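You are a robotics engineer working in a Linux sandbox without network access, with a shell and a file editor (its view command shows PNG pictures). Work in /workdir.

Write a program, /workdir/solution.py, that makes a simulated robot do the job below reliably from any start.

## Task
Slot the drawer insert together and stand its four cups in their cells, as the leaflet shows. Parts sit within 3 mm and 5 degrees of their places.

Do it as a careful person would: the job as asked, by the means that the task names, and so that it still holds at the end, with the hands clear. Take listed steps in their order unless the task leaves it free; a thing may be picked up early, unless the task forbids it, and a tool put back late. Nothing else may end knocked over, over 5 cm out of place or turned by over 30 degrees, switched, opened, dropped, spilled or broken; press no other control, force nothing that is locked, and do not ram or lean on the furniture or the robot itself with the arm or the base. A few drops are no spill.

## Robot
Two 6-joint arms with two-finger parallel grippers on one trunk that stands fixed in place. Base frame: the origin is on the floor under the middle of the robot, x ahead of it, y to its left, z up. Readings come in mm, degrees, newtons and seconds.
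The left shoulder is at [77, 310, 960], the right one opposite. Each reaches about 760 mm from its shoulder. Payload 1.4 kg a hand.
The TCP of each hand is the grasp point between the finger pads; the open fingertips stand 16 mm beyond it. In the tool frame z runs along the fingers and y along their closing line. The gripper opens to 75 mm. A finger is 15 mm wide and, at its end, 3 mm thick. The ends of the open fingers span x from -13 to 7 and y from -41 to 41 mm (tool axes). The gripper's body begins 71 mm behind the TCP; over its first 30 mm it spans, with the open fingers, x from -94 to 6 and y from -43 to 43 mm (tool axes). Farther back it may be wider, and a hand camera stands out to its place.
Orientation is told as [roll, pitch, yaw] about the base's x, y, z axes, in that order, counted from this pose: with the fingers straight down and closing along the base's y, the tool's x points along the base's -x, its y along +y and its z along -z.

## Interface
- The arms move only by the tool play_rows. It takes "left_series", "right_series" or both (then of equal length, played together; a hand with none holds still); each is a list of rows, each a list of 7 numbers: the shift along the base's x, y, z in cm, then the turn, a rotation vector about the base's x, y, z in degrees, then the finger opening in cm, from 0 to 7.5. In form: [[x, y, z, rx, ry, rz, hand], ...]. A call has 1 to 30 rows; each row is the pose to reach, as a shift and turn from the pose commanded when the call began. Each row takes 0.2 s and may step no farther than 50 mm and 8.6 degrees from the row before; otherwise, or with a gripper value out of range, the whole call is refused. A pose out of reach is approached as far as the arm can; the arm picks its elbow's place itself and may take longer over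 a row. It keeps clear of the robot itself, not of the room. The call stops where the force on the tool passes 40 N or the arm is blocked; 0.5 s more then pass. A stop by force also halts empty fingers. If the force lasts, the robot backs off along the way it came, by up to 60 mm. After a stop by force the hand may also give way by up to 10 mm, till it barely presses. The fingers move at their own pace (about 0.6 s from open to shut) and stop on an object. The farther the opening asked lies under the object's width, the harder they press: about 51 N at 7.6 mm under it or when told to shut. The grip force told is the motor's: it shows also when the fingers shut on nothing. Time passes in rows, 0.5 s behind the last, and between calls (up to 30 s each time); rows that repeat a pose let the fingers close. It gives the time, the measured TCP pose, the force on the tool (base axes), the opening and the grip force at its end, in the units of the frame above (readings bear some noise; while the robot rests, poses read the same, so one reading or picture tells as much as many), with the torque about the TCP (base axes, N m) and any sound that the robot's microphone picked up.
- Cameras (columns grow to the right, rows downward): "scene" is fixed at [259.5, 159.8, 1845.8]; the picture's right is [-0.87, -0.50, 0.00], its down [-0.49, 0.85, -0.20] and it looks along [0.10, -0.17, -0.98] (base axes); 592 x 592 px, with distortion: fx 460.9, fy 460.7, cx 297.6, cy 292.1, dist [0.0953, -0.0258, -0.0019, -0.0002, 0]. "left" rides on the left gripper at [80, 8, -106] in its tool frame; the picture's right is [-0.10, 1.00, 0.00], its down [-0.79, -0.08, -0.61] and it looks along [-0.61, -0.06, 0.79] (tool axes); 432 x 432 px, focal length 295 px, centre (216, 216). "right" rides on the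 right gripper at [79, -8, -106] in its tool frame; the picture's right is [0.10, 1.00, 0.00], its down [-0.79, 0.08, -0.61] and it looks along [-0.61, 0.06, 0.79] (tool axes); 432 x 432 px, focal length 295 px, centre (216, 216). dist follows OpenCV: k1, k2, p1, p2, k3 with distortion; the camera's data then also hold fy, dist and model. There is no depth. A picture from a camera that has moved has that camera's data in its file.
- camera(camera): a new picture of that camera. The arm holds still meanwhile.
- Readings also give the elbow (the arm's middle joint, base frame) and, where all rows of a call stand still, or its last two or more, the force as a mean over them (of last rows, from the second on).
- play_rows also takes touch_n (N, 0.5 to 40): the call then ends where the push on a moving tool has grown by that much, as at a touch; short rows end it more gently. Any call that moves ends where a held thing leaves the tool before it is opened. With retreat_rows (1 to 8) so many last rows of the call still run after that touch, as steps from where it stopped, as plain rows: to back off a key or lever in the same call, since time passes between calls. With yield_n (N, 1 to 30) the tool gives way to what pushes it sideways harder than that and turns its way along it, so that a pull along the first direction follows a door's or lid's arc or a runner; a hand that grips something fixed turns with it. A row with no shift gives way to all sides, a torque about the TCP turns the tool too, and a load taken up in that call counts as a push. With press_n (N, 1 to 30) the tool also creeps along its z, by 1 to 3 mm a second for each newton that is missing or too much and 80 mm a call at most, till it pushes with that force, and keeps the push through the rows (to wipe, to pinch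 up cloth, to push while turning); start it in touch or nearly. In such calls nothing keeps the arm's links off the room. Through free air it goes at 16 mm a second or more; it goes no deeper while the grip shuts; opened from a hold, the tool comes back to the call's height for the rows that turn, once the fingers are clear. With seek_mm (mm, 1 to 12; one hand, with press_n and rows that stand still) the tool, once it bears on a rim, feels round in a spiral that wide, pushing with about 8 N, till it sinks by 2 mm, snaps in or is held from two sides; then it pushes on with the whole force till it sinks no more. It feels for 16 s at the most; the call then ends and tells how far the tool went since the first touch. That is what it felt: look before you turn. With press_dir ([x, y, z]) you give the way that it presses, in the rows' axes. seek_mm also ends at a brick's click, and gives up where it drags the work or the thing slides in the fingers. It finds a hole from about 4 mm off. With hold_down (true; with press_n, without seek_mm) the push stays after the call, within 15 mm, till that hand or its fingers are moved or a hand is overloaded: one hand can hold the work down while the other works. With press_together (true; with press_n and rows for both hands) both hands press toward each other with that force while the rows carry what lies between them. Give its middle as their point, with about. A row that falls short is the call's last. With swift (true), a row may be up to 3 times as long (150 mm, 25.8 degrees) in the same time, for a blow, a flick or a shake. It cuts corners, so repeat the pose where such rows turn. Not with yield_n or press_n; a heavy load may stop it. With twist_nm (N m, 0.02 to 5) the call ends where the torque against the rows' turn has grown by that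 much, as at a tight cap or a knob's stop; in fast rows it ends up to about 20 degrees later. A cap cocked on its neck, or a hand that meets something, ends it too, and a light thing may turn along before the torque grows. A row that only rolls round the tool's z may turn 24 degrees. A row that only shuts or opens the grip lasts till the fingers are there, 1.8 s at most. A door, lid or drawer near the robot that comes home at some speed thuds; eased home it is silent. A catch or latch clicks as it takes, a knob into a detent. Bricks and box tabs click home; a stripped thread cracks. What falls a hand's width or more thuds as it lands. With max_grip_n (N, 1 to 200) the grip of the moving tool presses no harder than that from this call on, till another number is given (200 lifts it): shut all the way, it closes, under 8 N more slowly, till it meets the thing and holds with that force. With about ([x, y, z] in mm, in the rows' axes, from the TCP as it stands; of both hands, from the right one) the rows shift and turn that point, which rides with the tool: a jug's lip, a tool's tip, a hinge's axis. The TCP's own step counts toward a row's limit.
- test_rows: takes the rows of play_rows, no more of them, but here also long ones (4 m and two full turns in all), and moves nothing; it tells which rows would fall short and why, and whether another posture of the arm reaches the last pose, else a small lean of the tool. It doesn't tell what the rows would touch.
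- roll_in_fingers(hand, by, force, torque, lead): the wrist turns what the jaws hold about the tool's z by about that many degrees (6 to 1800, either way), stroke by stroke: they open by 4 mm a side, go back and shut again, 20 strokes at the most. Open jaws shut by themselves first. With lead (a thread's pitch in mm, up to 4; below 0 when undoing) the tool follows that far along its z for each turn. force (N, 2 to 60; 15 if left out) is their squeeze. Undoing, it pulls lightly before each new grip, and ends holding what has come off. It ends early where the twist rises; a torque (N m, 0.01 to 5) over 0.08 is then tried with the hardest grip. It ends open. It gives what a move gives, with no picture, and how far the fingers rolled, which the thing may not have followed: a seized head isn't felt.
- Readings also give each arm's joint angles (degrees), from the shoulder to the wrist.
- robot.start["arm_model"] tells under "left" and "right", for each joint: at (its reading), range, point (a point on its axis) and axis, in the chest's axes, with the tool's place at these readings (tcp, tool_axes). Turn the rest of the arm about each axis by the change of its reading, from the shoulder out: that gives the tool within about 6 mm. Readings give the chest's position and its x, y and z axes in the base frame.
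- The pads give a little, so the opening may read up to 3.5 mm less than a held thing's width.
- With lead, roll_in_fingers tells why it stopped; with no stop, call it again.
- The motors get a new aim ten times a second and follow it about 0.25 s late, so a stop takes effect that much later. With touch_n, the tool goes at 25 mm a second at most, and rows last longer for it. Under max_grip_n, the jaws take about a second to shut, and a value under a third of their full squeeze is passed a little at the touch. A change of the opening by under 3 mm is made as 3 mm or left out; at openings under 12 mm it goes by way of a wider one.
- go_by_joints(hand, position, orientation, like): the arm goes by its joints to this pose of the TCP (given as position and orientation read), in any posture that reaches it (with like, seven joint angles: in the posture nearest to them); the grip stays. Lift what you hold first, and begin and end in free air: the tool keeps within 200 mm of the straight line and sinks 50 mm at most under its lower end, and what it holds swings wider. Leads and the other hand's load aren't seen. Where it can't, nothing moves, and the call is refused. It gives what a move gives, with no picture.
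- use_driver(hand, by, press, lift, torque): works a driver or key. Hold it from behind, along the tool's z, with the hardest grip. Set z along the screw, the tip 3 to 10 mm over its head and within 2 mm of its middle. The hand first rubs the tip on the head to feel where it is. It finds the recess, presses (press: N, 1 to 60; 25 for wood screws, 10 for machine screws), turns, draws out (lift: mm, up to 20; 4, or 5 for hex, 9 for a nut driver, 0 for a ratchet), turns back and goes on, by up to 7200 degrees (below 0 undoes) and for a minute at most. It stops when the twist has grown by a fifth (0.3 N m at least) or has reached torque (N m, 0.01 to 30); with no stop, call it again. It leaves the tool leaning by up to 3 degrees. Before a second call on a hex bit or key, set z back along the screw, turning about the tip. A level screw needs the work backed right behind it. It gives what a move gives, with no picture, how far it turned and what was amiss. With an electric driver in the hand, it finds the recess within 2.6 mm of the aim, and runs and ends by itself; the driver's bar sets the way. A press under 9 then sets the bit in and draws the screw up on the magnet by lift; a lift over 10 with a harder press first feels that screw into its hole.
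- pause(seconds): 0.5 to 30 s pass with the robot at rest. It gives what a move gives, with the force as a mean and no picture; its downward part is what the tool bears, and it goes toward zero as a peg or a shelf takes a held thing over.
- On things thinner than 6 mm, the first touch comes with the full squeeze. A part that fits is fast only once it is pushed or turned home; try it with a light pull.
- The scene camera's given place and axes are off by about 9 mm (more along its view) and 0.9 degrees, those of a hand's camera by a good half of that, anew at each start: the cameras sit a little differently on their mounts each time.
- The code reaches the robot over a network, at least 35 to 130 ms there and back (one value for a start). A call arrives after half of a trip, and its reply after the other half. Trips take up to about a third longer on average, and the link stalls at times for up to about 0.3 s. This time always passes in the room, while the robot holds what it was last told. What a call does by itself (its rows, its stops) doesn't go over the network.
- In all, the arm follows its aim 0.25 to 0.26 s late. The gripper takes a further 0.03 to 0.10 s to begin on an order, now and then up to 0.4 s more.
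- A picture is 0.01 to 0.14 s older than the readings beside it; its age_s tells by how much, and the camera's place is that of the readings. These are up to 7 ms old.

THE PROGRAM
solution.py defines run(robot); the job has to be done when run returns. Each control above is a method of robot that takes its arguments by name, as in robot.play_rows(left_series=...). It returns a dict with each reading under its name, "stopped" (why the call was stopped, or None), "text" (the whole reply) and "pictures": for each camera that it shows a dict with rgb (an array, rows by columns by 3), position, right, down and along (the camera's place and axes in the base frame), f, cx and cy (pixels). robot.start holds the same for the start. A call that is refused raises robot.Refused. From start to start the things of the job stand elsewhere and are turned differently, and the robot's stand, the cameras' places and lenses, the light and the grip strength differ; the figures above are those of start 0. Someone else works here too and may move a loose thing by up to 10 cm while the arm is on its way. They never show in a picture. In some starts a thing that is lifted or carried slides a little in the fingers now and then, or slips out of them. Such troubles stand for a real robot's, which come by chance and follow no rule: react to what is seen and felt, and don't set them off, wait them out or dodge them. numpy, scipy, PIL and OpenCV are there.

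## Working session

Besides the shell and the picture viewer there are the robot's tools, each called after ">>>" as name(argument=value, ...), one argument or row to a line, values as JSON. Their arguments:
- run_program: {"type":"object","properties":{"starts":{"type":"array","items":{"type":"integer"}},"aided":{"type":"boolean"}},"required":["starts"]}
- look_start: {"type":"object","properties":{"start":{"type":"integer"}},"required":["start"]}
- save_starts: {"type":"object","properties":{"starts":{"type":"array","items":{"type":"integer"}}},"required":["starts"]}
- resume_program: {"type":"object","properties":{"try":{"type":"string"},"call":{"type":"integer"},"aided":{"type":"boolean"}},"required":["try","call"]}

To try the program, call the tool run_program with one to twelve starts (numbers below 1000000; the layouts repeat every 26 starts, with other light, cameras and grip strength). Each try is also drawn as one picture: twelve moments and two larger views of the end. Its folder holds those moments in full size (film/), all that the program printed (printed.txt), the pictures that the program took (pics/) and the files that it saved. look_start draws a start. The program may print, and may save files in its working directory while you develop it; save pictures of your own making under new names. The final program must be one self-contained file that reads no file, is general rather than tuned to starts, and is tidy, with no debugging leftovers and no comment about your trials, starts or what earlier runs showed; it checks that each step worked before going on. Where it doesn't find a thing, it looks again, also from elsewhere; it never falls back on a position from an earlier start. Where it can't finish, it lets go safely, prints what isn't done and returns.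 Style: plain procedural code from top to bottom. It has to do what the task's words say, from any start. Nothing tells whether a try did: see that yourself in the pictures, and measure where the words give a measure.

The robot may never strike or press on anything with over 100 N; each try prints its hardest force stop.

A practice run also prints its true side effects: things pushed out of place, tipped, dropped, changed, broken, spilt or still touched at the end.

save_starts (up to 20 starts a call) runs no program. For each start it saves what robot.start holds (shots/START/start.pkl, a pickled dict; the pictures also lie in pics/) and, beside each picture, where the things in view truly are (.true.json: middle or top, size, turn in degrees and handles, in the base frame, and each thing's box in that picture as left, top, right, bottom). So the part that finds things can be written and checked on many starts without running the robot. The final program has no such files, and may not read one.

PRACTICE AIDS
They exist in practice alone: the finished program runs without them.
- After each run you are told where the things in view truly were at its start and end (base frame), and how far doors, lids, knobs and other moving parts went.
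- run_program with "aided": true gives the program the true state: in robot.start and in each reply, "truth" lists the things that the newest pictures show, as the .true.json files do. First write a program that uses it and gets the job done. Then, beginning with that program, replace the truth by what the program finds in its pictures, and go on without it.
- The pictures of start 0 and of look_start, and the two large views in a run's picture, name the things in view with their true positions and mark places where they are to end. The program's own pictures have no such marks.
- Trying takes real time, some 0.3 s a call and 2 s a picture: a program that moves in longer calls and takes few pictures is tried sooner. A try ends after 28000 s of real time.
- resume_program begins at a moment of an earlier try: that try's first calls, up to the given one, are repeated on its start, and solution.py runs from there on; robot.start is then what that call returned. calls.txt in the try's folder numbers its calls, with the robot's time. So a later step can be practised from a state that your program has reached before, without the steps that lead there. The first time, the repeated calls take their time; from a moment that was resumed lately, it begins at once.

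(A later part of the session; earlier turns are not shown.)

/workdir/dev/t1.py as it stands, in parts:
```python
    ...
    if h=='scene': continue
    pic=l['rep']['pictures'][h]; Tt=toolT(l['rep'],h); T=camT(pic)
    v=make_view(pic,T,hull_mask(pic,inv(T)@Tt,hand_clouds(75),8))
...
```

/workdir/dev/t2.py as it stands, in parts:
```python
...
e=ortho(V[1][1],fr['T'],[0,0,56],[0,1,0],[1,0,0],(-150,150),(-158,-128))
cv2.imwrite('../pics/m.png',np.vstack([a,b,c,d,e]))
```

```bash
df -h /workdir | tail -1; mkdir -p /workdir/src; cd /workdir/src; cat > a_geom.py <<'E'
"""Slot the drawer insert together and stand its four cups in their cells.

One Kalman filter holds the true poses of both arms, the cameras and all parts. It is fed by
fitting the parts' edges to the pictures. While one hand works, the other one watches.
Lengths are in mm, angles in degrees, poses are 4 x 4 matrices in the base frame.
"""
import cv2
import numpy as np
from numpy.linalg import inv, norm
from scipy.ndimage import maximum_filter1d
from scipy.spatial.transform import Rotation

HANDS = ("left", "right")
SIDE = {"left": 1, "right": -1}
OTHER = {"left": "right", "right": "left"}


class GiveUp(Exception):
    """A step cannot be finished."""


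# ---------------------------------------------------------------- geometry

def turn(vector):
    return cv2.Rodrigues(np.radians(np.asarray(vector, float)))[0]


def turn_vector(R):
    return Rotation.from_matrix(R).as_rotvec(degrees=True)


def pose(p=(0, 0, 0), r=(0, 0, 0)):
    T = np.eye(4)
    T[:3, 3] = p
    T[:3, :3] = r if np.ndim(r) == 2 else turn(r)
    return T


def carry(T, points):
    return np.asarray(points, float) @ T[:3, :3].T + T[:3, 3]


def difference(A, B):
    """Shift and turn that lead from A to B, in A's axes."""
    D = inv(A) @ B
    return np.r_[D[:3, 3], turn_vector(D[:3, :3])]


def between(A, B, share):
    d = difference(A, B) * share
    return A @ pose(d[:3], d[3:])


def raised(T, height):
    return pose([0, 0, height]) @ T


def heading(T):
    return np.degrees(np.arctan2(T[1, 0], T[0, 0]))


def wrap(angle, period=360):
    return (angle + period / 2) % period - period / 2


def tool_pose(p, yaw, lean):
    """Fingers down, leaning forward by lean, with forward turned by yaw from the base's x."""
    return pose(p, turn([0, 0, yaw]) @ turn([0, 180 - lean, 0]))


def corners(box):
    return np.array([[x, y, z] for x in box[:2] for y in box[2:4] for z in box[4:]], float)


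# ---------------------------------------------------------------- arm kinematics

AXES = np.array([[0, 0, 1], [0, 1, 0], [0, 1, 0], [0, 1, 0], [-1, 0, 0], [0, 0, 1]], float)
LINKS = np.array([[20, 0, 0], [0, 0, 264], [-60, 0, 245], [0, 0, 74], [0, 0, 0], [44, 0, 166.3]])
UPPER_ARM, FOREARM, ELBOW_ZERO = 264.0, 252.24, 13.76
JOINT_LOW = np.array([-120, -80, 24, -84, -82, -113])
JOINT_HIGH = np.array([120, 112, 168, 85, 82, 113])


def shoulder_axis(hand):
    return np.array([60.0, 300 * SIDE[hand], 960])


def chain(hand, q):
    """Joint axes, a point on each, and the tool's pose."""
    R, p, axes, points = np.eye(3), shoulder_axis(hand), [], []
    for axis, link, angle in zip(AXES, LINKS, q):
        axes.append(R @ axis)
        points.append(p)
        R = R @ turn(axis * angle)
        p = p + R @ link
    return np.array(axes), np.array(points), pose(p, R)


def solve_joints(hand, T):
    """Joint angles for a tool pose, and the distance from the shoulder to the wrist."""
    x, z = T[:3, 0], T[:3, 2]
    wrist = carry(T, -LINKS[5]) - shoulder_axis(hand)
    swing = np.arctan2(wrist[1], wrist[0])
    out = np.array([np.cos(swing), np.sin(swing), 0])
    across = np.array([-out[1], out[0], 0])
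    link = np.array([z @ out, z[2]])
    link /= norm(link)
    end = np.array([norm(wrist[:2]) - LINKS[0, 0], wrist[2]]) - LINKS[3, 2] * link
    bend = np.arccos(np.clip((end @ end - UPPER_ARM ** 2 - FOREARM ** 2) / (2 * UPPER_ARM * FOREARM), -1, 1))
    lift = np.arctan2(*end) - np.arctan2(FOREARM * np.sin(bend), UPPER_ARM + FOREARM * np.cos(bend))
    hinge = np.cross(across, z)
    q = np.degrees([swing, lift, bend, np.arctan2(*link) % (2 * np.pi) - lift - bend,
                    np.arcsin(z @ across), np.arctan2(np.cross(hinge, x) @ z, hinge @ x)])
    return q + [0, 0, ELBOW_ZERO, -ELBOW_ZERO, 0, 0], norm(end)


def point_jacobian(hand, q, point=(0, 0, 0)):
    """Shift of a point on the tool, and the tool's turn, for one degree of each joint."""
    axes, points, T = chain(hand, q)
    return np.vstack([np.radians(np.cross(axes, carry(T, point) - points)).T, axes.T])


def wrist_load(hand, q):
    """Torque of the hand's weight about each joint (N m), for the three wrist joints only."""
    axes, points, T = chain(hand, q)
    torque = (np.cross(carry(T, [-35, 0, -100]) - points, [0, 0, -0.009]) * axes).sum(1)
    return torque * [0, 0, 0, 1, 1, 1]


E
cat > b_shapes.py <<'E'
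# ---------------------------------------------------------------- shapes

TABLE_Z, TABLE_EDGE = 740.0, 320.0
FRAME_X, FRAME_Y, FRAME_H, WALL, SHELL, FLOOR = 150, 130, 56, 12, 7, 6   # half sizes, then thicknesses
LONG_GROOVES, SHORT_GROOVES, BAR_X = (-60.5, 0, 60.5), (78, 15), -69.5
CUP, CUP_H, CUP_WALL, CUP_ROUND = 26, 66, 3, 6
BIRCH, CHERRY, WALNUT, TABLE_TOP = (240, 205, 145), (225, 145, 95), (120, 85, 65), (125, 98, 84)
CUP_COLOURS = {"white": (235, 230, 222), "teal": (50, 135, 135)}


def inside(boxes, points):
    p = points[:, None]
    return ((p > boxes[:, 0::2]) & (p < boxes[:, 1::2])).all(2).any(1)


def cut_up(a, b, step):
    """Middles and half spans of the pieces of a straight edge."""
    a, b = np.asarray(a, float), np.asarray(b, float)
    n = max(1, round(norm(b - a) / step))
    return [(a + (b - a) * (k + 0.5) / n, (b - a) * 0.4 / n) for k in range(n)]


def box_edges(boxes, step):
    """Pieces of all true edges of a union of boxes."""
    pieces = []
    for axis in range(3):
        order = [axis, (axis + 1) % 3, (axis + 2) % 3]
        back = np.argsort(order)
        cuts = np.unique(boxes[:, 2 * axis:2 * axis + 2])
        middles = (cuts[1:] + cuts[:-1]) / 2
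        for u, v in sorted({(b[2 * order[1] + i], b[2 * order[2] + j]) for b in boxes for i in (0, 1) for j in (0, 1)}):
            filled = np.array([inside(boxes, np.c_[middles, middles * 0 + u + du, middles * 0 + v + dv][:, back])
                               for du in (-0.05, 0.05) for dv in (-0.05, 0.05)]).T
            ends = [0, *(np.flatnonzero((filled[1:] != filled[:-1]).any(1)) + 1), len(middles)]
            for i, j in zip(ends, ends[1:]):
                if filled[i].sum() % 2:
                    pieces += cut_up(np.array([cuts[i], u, v])[back], np.array([cuts[j], u, v])[back], step)
    return pieces


def make_shape(boxes, colour, pieces=(), dark=(), radii=None):
    """Boxes hide what lies behind them; pieces of edges are looked for; dark boxes lie in shade."""
    pieces = np.array(pieces, float).reshape(-1, 2, 3)
    return {"boxes": np.array(boxes, float).reshape(-1, 6), "colour": np.log(colour),
            "middles": pieces[:, 0], "spans": pieces[:, 1], "dark": np.array(dark, float).reshape(-1, 6),
            "radii": np.zeros(len(pieces)) if radii is None else np.array(radii, float)}


def spaced(half, slots, width):
    """The stretches of -half .. half that the slots leave standing."""
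    ends = [-half, *[s + k * width / 2 for s in sorted(slots) for k in (-1, 1)], half]
    return list(zip(ends[::2], ends[1::2]))


def frame_shape():
    boxes, dark = [[-FRAME_X, FRAME_X, -FRAME_Y, FRAME_Y, 0, FLOOR]], []
    for s in (1, -1):
        end, end_shell = (sorted([s * FRAME_X, s * (FRAME_X - t)]) for t in (WALL, SHELL))
        side, side_shell = (sorted([s * FRAME_Y, s * (FRAME_Y - t)]) for t in (WALL, SHELL))
        boxes += [[*end_shell, -FRAME_Y, FRAME_Y, 0, FRAME_H], [-FRAME_X, FRAME_X, *side_shell, 0, FRAME_H]]
        boxes += [[*end, *part, 0, FRAME_H] for part in spaced(FRAME_Y, LONG_GROOVES, 6.6)]
        boxes += [[*part, *side, 0, FRAME_H] for part in spaced(FRAME_X, SHORT_GROOVES, 6.6)]
        dark += [[end[0] + 0.1, end[1] - 0.1, y - 3.4, y + 3.4, 0, FRAME_H - 0.1] for y in LONG_GROOVES]
        dark += [[x - 3.4, x + 3.4, side[0] + 0.1, side[1] - 0.1, 0, FRAME_H - 0.1] for x in SHORT_GROOVES]
    pieces = [(p, d) for p, d in box_edges(np.array(boxes, float), 14) if p[2] > 1 and norm(d) > 3.2]
    return make_shape(boxes, CHERRY, pieces, dark)


def board_shape(half, height, colour, top_slots, top_depth, bottom_slots, bottom_depth):
    """A slotted board along x, standing on z = 0."""
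    boxes = [[-half, half, -3, 3, bottom_depth, height - top_depth]]
    boxes += [[*part, -3, 3, bottom_depth, height] for part in spaced(half, top_slots, 7)]
    boxes += [[*part, -3, 3, 0, height - top_depth] for part in spaced(half, bottom_slots, 7)]
    shape = make_shape(boxes, colour, box_edges(np.array(boxes, float), 11))
    return {**shape, "half": half, "height": height, "slots": top_slots}


def cup_shape(colour):
    """A square cup with rounded corners; the upright edges carry the corners' radius."""
    a, b, c = CUP, CUP - CUP_WALL, CUP - CUP_ROUND
    boxes, pieces, radii = [[-b, b, -b, b, 0, CUP_WALL]], [], []
    for s in (1, -1):
        boxes += [[*sorted([s * a, s * b]), -b, b, 0, CUP_H], [-b, b, *sorted([s * a, s * b]), 0, CUP_H]]
    for k in range(4):
        R = turn([0, 0, 90 * k])
        for x, z in ((a, CUP_H), (b, CUP_H), (a, 0)):
            pieces += cut_up(R @ [x, -c, z], R @ [x, c, z], 8)
        radii += [0] * (len(pieces) - len(radii))
        pieces += cut_up(R @ [c, c, 4], R @ [c, c, CUP_H - 4], 10)
        radii += [CUP_ROUND] * (len(pieces) - len(radii))
    shape = make_shape(boxes, CUP_COLOURS[colour], pieces, [[-b - 0.1, b + 0.1, -b - 0.1, b + 0.1, 0, CUP_H - 0.1]], radii)
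    return {**shape, "height": CUP_H}


# Outlines of an open finger in the tool's axes, and rough solids of a finger and the gripper.
FINGER_LINES = [[(1, 40, 17), (3, 43.8, -9), (7, 57, -54)], [(0, 37.5, 18), (8.8, 37.5, -55.5)],
                [(-12, 37.5, 10), (-48, 37.5, -36)]]
FINGER = np.array([[1, 0, 17], [1, 3, 17], [-7, 0, 17], [-7, 3, 17], [9, 21, -60], [10, 0, -64], [10, 22, -66],
                   [-62, 0, -62], [-62, 20, -62]], float)
GRIPPER_BODY = corners([-94, 9, -48, 48, -110, -64])


def fingers_shape():
    pieces = [piece for line in FINGER_LINES for s in (1, -1) for a, b in zip(line, line[1:])
              for piece in cut_up(np.multiply(a, [1, s, 1]), np.multiply(b, [1, s, 1]), 5)]
    return make_shape([], (60, 60, 60), pieces)


E
cat > c_state.py <<'E'
# ---------------------------------------------------------------- the filter

now = {}      # the robot, its last readings, and the filter's mean "x" and covariance "P"
things = {}   # name -> parent, pose in the parent's frame, place in the filter, shape
arms = {}     # hand -> joint readings, commanded pose, opening, friction bands, place in the filter

PLAY = np.array([0.25, 0.1, 0.1, 0.15, 0.2, 0.2])   # slack between each motor and its link


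def add_unknowns(mean, sigma):
    n, k = len(now["x"]), len(mean)
    now["x"] = np.r_[now["x"], mean]
    now["P"] = np.pad(now["P"], (0, k))
    now["P"][n:, n:] = np.diag(np.square(sigma))
    return np.arange(n, n + k)


def put(name, parent, T, sigma, shape=None):
    """Enter a thing, or enter it anew, at pose T in its parent's frame with that uncertainty."""
    if name not in things:
        things[name] = {"slot": add_unknowns(np.zeros(6), np.zeros(6)), "shape": shape}
    things[name].update(parent=parent, pose=T)
    slot = things[name]["slot"]
    now["x"][slot] = now["P"][slot] = now["P"][:, slot] = 0
    loosen(name, sigma)


def attach(name, parent, sigma):
    """From now on the thing moves with another parent."""
    put(name, parent, inv(where(parent)) @ where(name), sigma)


def loosen(name, sigma):
    slot = things[name]["slot"]
    now["P"][slot, slot] += np.square(sigma)


def true_joints(hand, q, x):
    offset, play, give = x[arms[hand]["slot"]].reshape(3, 6)
    return q + offset + play + give * wrist_load(hand, q)


def true_tool(hand, q, x):
    mount, tool = (x[things[name]["slot"]] for name in (hand + " mount", hand))
    centre = pose(shoulder_axis(hand))
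    return (centre @ pose(mount[:3], mount[3:]) @ inv(centre) @ chain(hand, true_joints(hand, q, x))[2]
            @ pose(tool[:3], tool[3:]))


def where(name, x=None):
    """The true pose of a thing, as far as it is known."""
    x = now["x"] if x is None else x
    if name is None:
        return np.eye(4)
    if name in HANDS:
        return true_tool(name, arms[name]["q"], x)
    thing = things[name]
    d = x[thing["slot"]]
    return where(thing["parent"], x) @ thing["pose"] @ pose(d[:3], d[3:])


def unknowns_of(name):
    if name is None:
        return []
    if name in HANDS:
        return [*things[name]["slot"], *things[name + " mount"]["slot"], *arms[name]["slot"]]
    return [*things[name]["slot"], *unknowns_of(things[name]["parent"])]


def sensitivity(name, seen_from):
    """How a thing's pose, as seen from another one, changes with each unknown."""
    x = now["x"]
    H = np.zeros((6, len(x)))
    back = inv(where(name)) @ where(seen_from)
    for i in set(unknowns_of(name)) ^ set(unknowns_of(seen_from)):
        y = x.copy()
        y[i] += 0.01
        D = back @ inv(where(seen_from, y)) @ where(name, y)
        H[:, i] = np.r_[D[:3, 3], np.degrees([D[2, 1], D[0, 2], D[1, 0]])] / 0.01
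    return H


def joints_for(hand, T):
    """The joint readings at which the tool truly is at T, and the arm's stretch there."""
    aim = T
    for _ in range(4):
        q, stretch = solve_joints(hand, aim)
        aim = chain(hand, q)[2] @ inv(true_tool(hand, q, now["x"])) @ T
    return q, stretch


def read_pose(reply, hand):
    R = Rotation.from_euler("xyz", reply[hand + "_orientation"], degrees=True).as_matrix()
    return pose(reply[hand + "_position"], R @ np.diag([-1.0, 1, -1]))


def read_joints(reply, hand):
    """Joint angles, made finer with the help of the position reading."""
    told = np.delete(reply[hand + "_joint angles"], 2)
    s = SIDE[hand]
    q = told * [-s, 1, 1, 1, s, -s] - [0, 0, 0, 0, 90 * s, 0]
    J = point_jacobian(hand, q)[:3]
    miss = reply[hand + "_position"] - chain(hand, q)[2][:3, 3]
    return q + J.T @ np.linalg.solve(J @ J.T + 9 * np.eye(3), miss)


def take_readings(reply):
    """Follow the arms; the more one has moved, the less sure its true pose is."""
    now["reply"] = {**now["reply"], **reply}
    for hand in HANDS:
        arm = arms[hand]
        q = read_joints(now["reply"], hand)
        step = q - arm["q"]
        arm.update(q=q, gap=now["reply"][hand + "_finger_gap"])
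        play = arm["slot"][6:12]
        kept = np.exp(-np.maximum(np.abs(step) - 0.04, 0) / (2 * PLAY))
        now["x"][play] = kept * now["x"][play] - (1 - kept) * np.sign(step) * PLAY * [0.8, 0, 0, 0, 0.5, 0.3]
        now["P"][play] *= kept[:, None]
        now["P"][:, play] *= kept
        now["P"][play, play] += (1 - kept ** 2) * (0.8 * PLAY) ** 2
        tool = things[hand]["slot"]
        kept = np.exp(-norm(step) / 60)
        now["x"][tool] *= kept
        now["P"][tool] *= kept
        now["P"][:, tool] *= kept
        loosen(hand, np.sqrt(1 - kept ** 2) * np.array([1.2, 1.2, 1.2, 0.35, 0.35, 0.35]))


def camera_pose(picture):
    u, _, v = np.linalg.svd(np.array([picture["right"], picture["down"], picture["along"]]).T)
    return pose(picture["position"], u @ v)


def begin(robot):
    start = robot.start
    things.clear()
    arms.clear()
    now.update(robot=robot, reply=dict(start), x=np.zeros(0), P=np.zeros((0, 0)), random=np.random.default_rng(0))
    for hand in HANDS:
        slot = add_unknowns([0] * 12 + [0, 0, 0, 1, 1, 1], [1.2, 1.2, 1.5, 2.2, 1.8, 2.2, *PLAY, 0, 0, 0, 0.8, 1, 1.5])
        arms[hand] = {"slot": slot, "q": read_joints(start, hand), "command": read_pose(start, hand),
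                      "gap": start[hand + "_finger_gap"], "opening": 75.0, "band": FRICTION.copy(), "holds": None}
        put(hand + " mount", None, np.eye(4), [4, 4, 4, 0.5, 0.5, 0.5])
        put(hand, None, np.eye(4), [1.2, 1.2, 1.2, 0.35, 0.35, 0.35])
        put(hand + " camera", hand, inv(read_pose(start, hand)) @ camera_pose(start["pictures"][hand]),
            [3, 3, 3.5, 0.4, 0.4, 0.4])
        put(hand + " fingers", hand, np.eye(4), np.zeros(6), fingers_shape())
    put("scene camera", None, camera_pose(start["pictures"]["scene"]), [6, 6, 10, 0.6, 0.6, 0.6])
    put("table", None, pose([0, 0, TABLE_Z]), np.zeros(6), make_shape([TABLE_EDGE, 1100, -1500, 700, -30, 0], TABLE_TOP))


E
cat > d_vision.py <<'E'
# ---------------------------------------------------------------- seeing

CHANNELS = np.array([[1 / 3, 1 / 3, 1 / 3], [1.6, -1.6, 0], [0.5, 0.5, -1]]).T   # brightness and two hues


def project(picture, points):
    """Pixels of points that are given in the camera's axes."""
    z = np.maximum(points[..., 2], 1e-3)
    x, y = points[..., 0] / z, points[..., 1] / z
    if picture.get("dist") is not None:
        k1, k2, p1, p2, k3 = picture["dist"]
        r = np.minimum(x * x + y * y, 1.5)
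        k = 1 + r * (k1 + r * (k2 + r * k3))
        x, y = x * k + 2 * p1 * x * y + p2 * (r + 2 * x * x), y * k + p1 * (r + 2 * y * y) + 2 * p2 * x * y
    return np.stack([picture["f"] * x + picture["cx"], picture.get("fy", picture["f"]) * y + picture["cy"]], -1)


def rays(picture, pixels):
    K = np.array([[picture["f"], 0, picture["cx"]], [0, picture.get("fy", picture["f"]), picture["cy"]], [0, 0, 1]])
    dist = picture.get("dist")
    flat = cv2.undistortPoints(pixels.reshape(-1, 1, 2), K, None if dist is None else np.asarray(dist, float))
    return np.c_[flat.reshape(-1, 2), np.ones(len(flat))]


def hand_solids(hand, T, gap):
    """Point clouds whose hulls hold the fingers, the gripper, its motor and its camera."""
    fingers = [(FINGER + [0, gap / 2, 0]) * [1, s, 1] for s in (1, -1)]
    rest = [GRIPPER_BODY, corners([-80, -8, -36, 36, -200, -110]), corners([-10, 98, -18, 18, -124, -90]) + [0, 8 * SIDE[hand], 0]]
    return [carry(T, cloud) for cloud in fingers + rest]


def robot_mask(view):
    """The pixels that the robot itself may cover."""
    picture, to_camera = view["picture"], inv(where(view["camera"]))
    mask = np.zeros(picture["rgb"].shape[:2], np.uint8)
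    for hand in HANDS:
        clouds = hand_solids(hand, where(hand), arms[hand]["gap"])
        if view["camera"] == hand + " camera":
            clouds = clouds[:3]
        else:
            joints = chain(hand, true_joints(hand, arms[hand]["q"], now["x"]))[1]
            cube = corners([-40, 40] * 3)
            clouds += [np.vstack([a + cube, b + cube]) for a, b in zip(joints[1:4], joints[2:5])]
        for cloud in clouds:
            points = carry(to_camera, cloud)
            front, behind = points[points[:, 2] > 8][:, None], points[points[:, 2] <= 8][None]
            if len(front):
                cut = front + (behind - front) * ((front[..., 2:] - 8) / (front[..., 2:] - behind[..., 2:]))
                pixels = project(picture, np.vstack([front[:, 0], cut.reshape(-1, 3)]))
                cv2.fillConvexPoly(mask, cv2.convexHull(np.clip(pixels, -2e4, 2e4).astype(np.int32)), 1)
    return cv2.dilate(mask, np.ones((9, 9), np.uint8)) > 0


def snap(camera):
    """Take a picture; the view is good for as long as the arms stand still."""
    reply = now["robot"].camera(camera=camera)
    take_readings(reply)
    if camera in HANDS:
        loosen(camera, [0.08, 0.08, 0.08, 0.03, 0.03, 0.03])
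    picture = reply["pictures"][camera]
    view = {"camera": camera + " camera", "picture": picture, "rgb": picture["rgb"].astype(np.float32)}
    view["mask"] = robot_mask(view)
    return view


def solids(x):
    return {name: where(name, x) for name, thing in things.items()
            if thing["shape"] is not None and len(thing["shape"]["boxes"]) and not thing.get("lost")}


def cast(origin, directions, poses):
    """How far each ray goes, and roughly what colour (as a logarithm) it meets there."""
    reach, colour = np.full(len(directions), np.inf), np.full((len(directions), 3), np.nan)
    for name, T in poses.items():
        shape = things[name]["shape"]
        start, along = carry(inv(T), origin), directions @ T[:3, :3]
        step = 1 / np.where(np.abs(along) < 1e-9, 1e-9, along)
        low, high = shape["boxes"][:, 0::2] - start, shape["boxes"][:, 1::2] - start
        a, b = low.min(0) * step, high.max(0) * step
        near = np.flatnonzero(np.minimum(a, b).max(1) <= np.maximum(a, b).min(1))
        a, b = low * step[near, None], high * step[near, None]
        entry = np.minimum(a, b)
        t = entry.max(2)
        t[(t > np.maximum(a, b).min(2)) | (t < 0)] = np.inf
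        first = np.arange(len(near)), t.argmin(1)
        hit = t[first] < reach[near]
        t, face, near = t[first][hit], entry[first][hit].argmax(1), near[hit]
        shade = 0.6 * (1 - np.abs(T[2, face])) + 0.6 * inside(shape["dark"], start + along[near] * t[:, None])
        reach[near], colour[near] = t, shape["colour"] - shade[:, None]
    return reach, colour


def visible_edges(view, name, x, poses):
    """The pieces of a thing's edges that should show in the view, and how they should look."""
    shape, picture = things[name]["shape"], view["picture"]
    T, camera = where(name, x), where(view["camera"], x)
    to_camera = inv(camera) @ T
    middles, spans = shape["middles"].copy(), shape["spans"]
    rounded = np.flatnonzero(shape["radii"])
    outward = np.cross(middles[rounded] - inv(to_camera)[:3, 3], [0, 0, 1])
    outward *= (np.sign((outward * middles[rounded]).sum(1)) / norm(outward, axis=1))[:, None]
    usable = np.ones(len(middles), bool)
    usable[rounded] = (outward[:, :2] * middles[rounded, :2] >= 0).all(1)
    middles[rounded] += outward * shape["radii"][rounded, None]
    a, b = (project(picture, carry(to_camera, middles + s * spans)) for s in (-1, 1))
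    size = view["mask"].shape[0]
    usable &= (carry(to_camera, middles)[:, 2] > 25) & (norm(b - a, axis=1) > 1.5)
    usable &= (np.minimum(a, b).min(1) > 3) & (np.maximum(a, b).max(1) < size - 4)
    own_fingers = not len(shape["boxes"])
    if not own_fingers:
        for end in (a, b):
            column, row = np.clip(end, 0, size - 1).astype(int).T
            usable &= ~view["mask"][row, column]
    k = np.flatnonzero(usable)
    ends = carry(T, np.vstack([middles[k] - 0.7 * spans[k], middles[k] + 0.7 * spans[k]]))
    k = k[(cast(camera[:3, 3], ends - camera[:3, 3], poses)[0].reshape(2, -1) > 0.998).all(0)]
    if not len(k):
        return None
    points = carry(to_camera, middles[k])
    pixels, tangent = project(picture, points), (b - a)[k] / 2
    normal = tangent[:, ::-1] * [-1, 1] / norm(tangent, axis=1)[:, None]
    beside = pixels + np.array([-2.2, -0.4, 0.4, 2.2])[:, None, None] * normal
    colour = cast(camera[:3, 3], rays(picture, beside) @ camera[:3, :3].T, {} if own_fingers else poses)[1].reshape(4, -1, 3)
    alone = np.nan_to_num(np.abs(colour[0] - colour[1]) + np.abs(colour[2] - colour[3])).sum(1) < 0.05
    slope = np.stack([((project(picture, points + 0.1 * axis) - pixels) * normal).sum(1) * 10
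                      for axis in to_camera[:3, :3].T], 1)
    return {"pixels": pixels, "tangent": tangent, "normal": normal, "alone": alone | (shape["radii"][k] > 0),
            "contrast": np.nan_to_num(colour[2] - colour[1]) @ CHANNELS, "index": k,
            "weight": np.clip(norm(tangent, axis=1) / 3, 0.3, 1),
            "slope": np.c_[slope, np.radians(np.cross(middles[k], slope))]}


def edge_strength(view, edges, offsets, spread):
    """At each offset across each piece: how much it looks like that edge, and the plain gradient."""
    grid = (edges["pixels"][:, None, None] + offsets[:, None, None] * edges["normal"][:, None, None]
            + np.linspace(-1, 1, 7)[:, None] * edges["tangent"][:, None, None]).astype(np.float32)
    strips = cv2.remap(view["rgb"], grid.reshape(len(grid), -1, 2), None, cv2.INTER_LINEAR,
                       borderMode=cv2.BORDER_REPLICATE).reshape(len(grid), len(offsets), 7, 3)
    tones = np.log(strips + 15) @ CHANNELS
    steps = tones[:, spread:] - tones[:, :-spread]
    step, scatter = steps.mean(2), np.sqrt(steps.var(2).sum(2))
    size, expected = norm(step, axis=2), norm(edges["contrast"], axis=1)[:, None]
    agreement = (step * edges["contrast"][:, None]).sum(2) / (size * expected + 1e-6)
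    against = np.clip((expected - 0.15) / 0.3, 0, 1) * np.clip(0.6 - agreement, 0, 1)
    plain = norm((strips[:, spread:] - strips[:, :-spread]).mean(2), axis=2)
    return size * size / (size + 0.7 * scatter + 1e-6) * (1 - 0.85 * against), plain


def all_edges(view, slopes, x):
    """The visible edges of several things, with their slopes taken to the fit's unknowns."""
    poses, found = solids(x), []
    for i, (name, slope) in enumerate(slopes.items()):
        edges = visible_edges(view, name, x, poses)
        if edges:
            found.append({**edges, "slope": edges["slope"] @ slope, "owner": np.full(len(edges["index"]), i)})
    return {key: np.concatenate([edges[key] for edges in found]) for key in found[0]} if found else None


def rough_fits(view, edges):
    """The few best alignments within the uncertainty, by a random search from coarse to fine."""
    J, random = edges["slope"], now["random"]
    spread = np.sqrt((J * J).sum(1).mean())
    reach = int(np.clip(3.5 * spread + 5, 8, 80))
    strength = edge_strength(view, edges, np.arange(-reach - 1.0, reach + 2), 2)[0]
    peaks = np.where(strength >= maximum_filter1d(strength, 3, axis=1), strength / (strength + 0.12), 0)
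    scales, ways = np.linalg.eigh(J.T @ J / len(J))
    scales = np.maximum(scales, 1e-9)
    trials = random.normal(size=(2500, J.shape[1])) * 1.25
    trials[0] = 0
    offsets, blur = np.arange(-reach, reach + 1), max(spread / 3.5, 1)
    while True:
        near = np.minimum(peaks @ np.exp(-0.5 * ((offsets[:, None] - offsets) / blur) ** 2), 1)
        gain = np.log(0.25 + 0.75 * near / (near.mean(1, keepdims=True) + 0.08)) * edges["weight"][:, None]
        gain = np.pad(gain, ((0, 0), (1, 1)), constant_values=-0.3).astype(np.float32)
        for _ in range(2):
            columns = np.clip(np.rint(trials @ J.T).astype(int) + reach + 1, 0, 2 * reach + 2)
            scores = gain[np.arange(len(J)), columns].sum(1) - (trials ** 2).sum(1)
            kept, rest = [], np.argsort(-scores)[:500]
            while len(rest) and len(kept) < 12:
                kept.append(rest[0])
                rest = rest[((trials[rest] - trials[rest[0]]) @ ways) ** 2 @ scales > (1.2 * blur) ** 2]
            best, scores = trials[kept], scores[kept]
            jitter = random.normal(size=(70 * len(best), J.shape[1])) * random.uniform(0.3, 1, (70 * len(best), 1))
            trials = np.vstack([best, np.repeat(best, 70, 0) + (jitter * np.minimum(0.5 * blur / np.sqrt(scales), 0.6)) @ ways.T])
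        if blur <= 1:
            return best[scores > scores[0] - 0.3 * abs(scores[0]) - 3][:4]
        blur = max(1, blur * 0.6)


def fine_fit(view, slopes, basis, u, windows):
    """Robust least squares on the nearest picture edges, to a fraction of a pixel."""
    for window in windows:
        edges = all_edges(view, slopes, now["x"] + basis @ u)
        if edges is None:
            return None
        offsets = np.arange(-window - 1.5, window + 1.6, 0.5)
        strength, plain = edge_strength(view, edges, offsets, 4)
        offsets = offsets[2:-2]
        strength *= np.pad((plain[:, 1:-1] >= plain[:, 2:]) & (plain[:, 1:-1] > plain[:, :-2]), ((0, 0), (1, 1)))
        rows = np.arange(len(strength))
        k = np.clip((strength * np.exp(-0.5 * (offsets / window) ** 2)).argmax(1), 1, len(offsets) - 2)
        before, top, after = (plain[rows, k + d] for d in (-1, 0, 1))
        offset = offsets[k] + 0.25 * np.clip((before - after) / np.minimum(before - 2 * top + after, -1e-6), -1, 1)
        clear = strength[rows, k] ** 2 / (strength[rows, k] ** 2 + 0.08 ** 2)
        trust = clear * edges["weight"] * np.where(edges["alone"], 1, 0.25) / 0.6 ** 2
        J, change = edges["slope"], np.zeros(len(u))
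        for scale in (0.6 * window, 0.4 * window, 0.6, 0.6):
            weight = trust / (1 + ((offset - J @ change) / scale) ** 2) ** 2
            information = J.T @ (J * weight[:, None]) + np.eye(len(u))
            change = np.linalg.solve(information, J.T @ (weight * offset) - u)
        u = u + change
    support = clear * np.exp(-0.5 * ((offset - J @ change) / 0.8) ** 2)
    return {"u": u, "covariance": inv(information), "score": (support - 0.3).sum() - 0.5 * u @ u,
            "count": support.sum(), "share": support.mean(), "edges": edges, "support": support}


def match(view, names):
    """The best fit of some things to a view. The filter stays as it is."""
    H = np.vstack([sensitivity(name, view["camera"]) for name in names])
    scales, ways = np.linalg.eigh(H @ now["P"] @ H.T)
    basis = now["P"] @ H.T @ ways[:, scales > 1e-6] / np.sqrt(scales[scales > 1e-6])
    slopes = dict(zip(names, np.split(H @ basis, len(names))))
    edges = all_edges(view, slopes, now["x"])
    if edges is None:
        return None
    fits = [fine_fit(view, slopes, basis, u, (4, 2.5)) for u in [np.zeros(basis.shape[1]), *rough_fits(view, edges)]]
    fits = [fit for fit in fits if fit]
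    fit = fits and fine_fit(view, slopes, basis, max(fits, key=lambda f: f["score"])["u"], (2, 1.5))
    return {**fit, "basis": basis} if fit else None


def accept(fit):
    basis = fit["basis"]
    now["x"] = now["x"] + basis @ fit["u"]
    now["P"] = now["P"] - basis @ (np.eye(len(fit["u"])) - fit["covariance"]) @ basis.T


def observe(view, names, count=12, share=0.5):
    """Fit things to a view and tell the filter, if enough of their edges are found."""
    fit = match(view, names)
    good = fit is not None and fit["count"] >= count and fit["share"] >= share
    trace_fit(view, names, fit, good)  #DEV
    if good:
        accept(fit)
    return good


E
cat > z_dev.py <<'E'
import pickle, time, os, traceback
np.set_printoptions(precision=2, suppress=True, linewidth=200)
DEV = {"log": [], "calls": [], "n": 0, "draw": False, "ims": [], "views": []}
def note(*a):
    DEV["log"].append("[%d %.0fs] " % (len(DEV["calls"]), now["reply"]["time_s"]) + " ".join(("%.2f" % x) if isinstance(x, float) else str(x) for x in a))
def overlay(view, fit, k=2):
    im = cv2.resize(view["picture"]["rgb"], None, fx=k, fy=k, interpolation=cv2.INTER_CUBIC)[..., ::-1].copy()
    m = cv2.resize(view["mask"].astype(np.uint8), None, fx=k, fy=k, interpolation=0)
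    cv2.drawContours(im, cv2.findContours(m, cv2.RETR_LIST, cv2.CHAIN_APPROX_SIMPLE)[0], -1, (255, 80, 0), 1)
    if fit:
        f = lambda q: tuple(np.rint(((q + .5) * k - .5) * 16).astype(int).tolist())
        for p, t, s in zip(fit["edges"]["pixels"], fit["edges"]["tangent"], fit["support"]):
            cv2.line(im, f(p - t * .7), f(p + t * .7), (0, 255, 0) if s > .4 else (255, 0, 255), 1, cv2.LINE_AA, 4)
    return im
def trace_fit(view, names, fit, good):
    note("  fit", view["camera"][:-7], names, "OK" if good else "BAD", *(["n %.0f share %.2f |u| %.1f" % (fit["count"], fit["share"], norm(fit["u"]))] if fit else []))
    if DEV["draw"]:
        DEV["ims"].append((len(DEV["calls"]), view["camera"][:-7], names, good, cv2.imencode(".jpg", overlay(view, fit))[1]))
class Recorder:
    def __init__(s, robot):
        s.r = robot; s.start = robot.start; s.Refused = robot.Refused; DEV["start"] = s.slim(robot.start)
    def slim(s, rep):
        return {**{k: v for k, v in rep.items() if k != "pictures"}, "pictures": {c: {k: v for k, v in p.items() if k != "rgb"} for c, p in rep.get("pictures", {}).items()}}
    def __getattr__(s, name):
        def call(**kw):
            rep = getattr(s.r, name)(**kw); DEV["calls"].append((name, kw, s.slim(rep))); return rep
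        return call
_run = run
def run(robot):
    t = time.process_time()
    try: _run(Recorder(robot))
    except Exception: DEV["log"].append(traceback.format_exc()); print(traceback.format_exc()[-600:])
    DEV["log"].append("cpu %.0f" % (time.process_time() - t))
    if not DEV["draw"]:
        open("log.txt", "w").write("\n".join(DEV["log"]) + "\n")
        pickle.dump((DEV["start"], DEV["calls"]), open("calls.pkl", "wb"))
E
cat > /workdir/dev/lib.py <<'E'
import pickle,glob,json,os,sys
def load(files,extra=''):
    src=''.join(open('/workdir/src/'+f).read() for f in files)+extra+'\n'+open('/workdir/src/z_dev.py').read()
    open('/tmp/_sol.py','w').write(src); sys.path.insert(0,'/tmp'); import _sol; return _sol
class Shot:
    Refused=RuntimeError
    def __init__(s,n): s.start=pickle.load(open(f'/workdir/shots/{n}/start.pkl','rb'))
    def camera(s,camera): return s.start
def truth(n):
    T={}
    for c in ['scene','left','right']:
        for t in json.load(open(f'/workdir/shots/{n}/pics/000_{c}.true.json'))['things']:
            if 'mailer' not in t['name']: T[(t['name'],tuple(t['centre']))]=t
    return list(T.values())
E
cd /workdir/dev; cat > t4.py <<'E'
import lib, numpy as np, cv2, mt
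S=lib.load(['a_geom.py','b_shapes.py','c_state.py','d_vision.py'],'FRICTION=np.zeros((2,6))\ndef run(r): pass\n')
shots=[lib.Shot(n) for n in range(40)]
L=[np.array(l,float) for l in S.FINGER_LINES]
for it in range(4):
    S.FINGER_LINES=[l.tolist() for l in L]; v0=np.concatenate([l.ravel() for l in L])
    # weights of vertices in each piece
    W=[]; o=0
    for l in L:
        for s in(1,-1):
            for k in range(len(l)-1):
                n=len(S.cut_up(l[k],l[k+1],5))
                for i in range(n):
                    w=np.zeros((3,len(v0))); f=(i+.5)/n
                    w[:,o+3*k:o+3*k+3]=np.diag([1,s,1])*(1-f); w[:,o+3*k+3:o+3*k+6]=np.diag([1,s,1])*f; W.append(w)
        o+=l.size
    W=np.array(W); sig=np.full(len(v0),5.); sig[[10,13,16,19]]=1e-3
    A=np.diag(1/sig**2); b=np.zeros(len(v0)); U=[]; sh=[]; ims=[]
    for r in shots:
        S.begin(r)
        for h in S.HANDS:
            v=S.snap(h); f=S.match(v,[h+' fingers']); sh.append(f['share'])
            if len(ims)<8 or f['share']<.4: ims.append(S.overlay(v,f,1)[150:])
            x=S.now['x']+f['basis']@f['u']; U.append(x[S.things[h+' camera']['slot']])
            if f['share']<.45: continue
            E=S.visible_edges(v,h+' fingers',x,{}); J=E['slope']@S.sensitivity(h+' fingers',h+' camera')@f['basis']
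            offs=np.arange(-5.5,5.6,.5); st,pl=S.edge_strength(v,E,offs,4); offs=offs[2:-2]; k=(st*np.exp(-.5*(offs/3)**2)).argmax(1); e=offs[k]
            w=(st.max(1)>.1)/(1+(e/1.5)**2)**2/1.0
            Jv=np.einsum('ni,nij->nj',E['slope'][:,:3],W[E['index']])
            C=np.linalg.inv(J.T@(J*w[:,None])+np.eye(J.shape[1])); B=Jv.T@(J*w[:,None])
            A+=Jv.T@(Jv*w[:,None])-B@C@B.T; b+=Jv.T@(w*e)-B@C@(J.T@(w*e)-f['u'])
    v0+=np.linalg.solve(A,b); o=0
    for i,l in enumerate(L): L[i]=v0[o:o+l.size].reshape(-1,3); o+=l.size
    print(np.percentile(sh,[0,10,50]),np.mean(U,0),np.std(U,0)); print([l.round(1).tolist() for l in L])
cv2.imwrite('../pics/m.png',np.vstack([np.hstack(ims[:4]),np.hstack(ims[-4:])]))
E
python3 t4.py
```

```text
/dev/vda        252G  1.7G   80G   3% /
[0.31 0.53 0.63] [ 0.21  2.06  2.73 -0.24  0.06  0.06] [2.76 2.87 5.8  0.25 0.42 0.24]
[[[5.4, 39.4, 17.2], [8.5, 43.0, -15.6], [11.8, 55.1, -54.1]], [[3.8, 37.5, 18.5], [11.6, 37.5, -55.2]], [[-11.3, 37.5, 9.5], [-45.1, 37.5, -38.3]]]
[0.35 0.7  0.78] [ 0.26  0.24  0.67 -0.01  0.01  0.05] [2.87 2.7  6.37 0.27 0.46 0.36]
[[[6.3, 39.0, 17.3], [9.4, 42.8, -17.1], [13.0, 54.3, -54.2]], [[4.5, 37.5, 18.5], [12.0, 37.5, -55.2]], [[-11.3, 37.5, 9.5], [-44.1, 37.5, -38.9]]]
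[0.65 0.7  0.79] [ 0.38  0.11  0.16 -0.02 -0.05  0.07] [2.94 2.6  6.63 0.29 0.49 0.4 ]
[[[6.4, 39.1, 17.3], [9.8, 42.6, -17.4], [13.3, 54.0, -54.3]], [[4.8, 37.5, 18.6], [12.1, 37.5, -55.2]], [[-11.3, 37.5, 9.5], [-43.9, 37.5, -39.1]]]
[0.37 0.71 0.79] [ 0.48  0.07 -0.2  -0.02 -0.07  0.09] [2.93 2.65 6.43 0.3  0.49 0.39]
[[[6.2, 39.1, 17.3], [9.7, 42.6, -17.4], [13.4, 53.9, -54.3]], [[4.7, 37.5, 18.6], [12.0, 37.5, -55.2]], [[-11.5, 37.5, 9.6], [-44.0, 37.5, -38.9]]]
```

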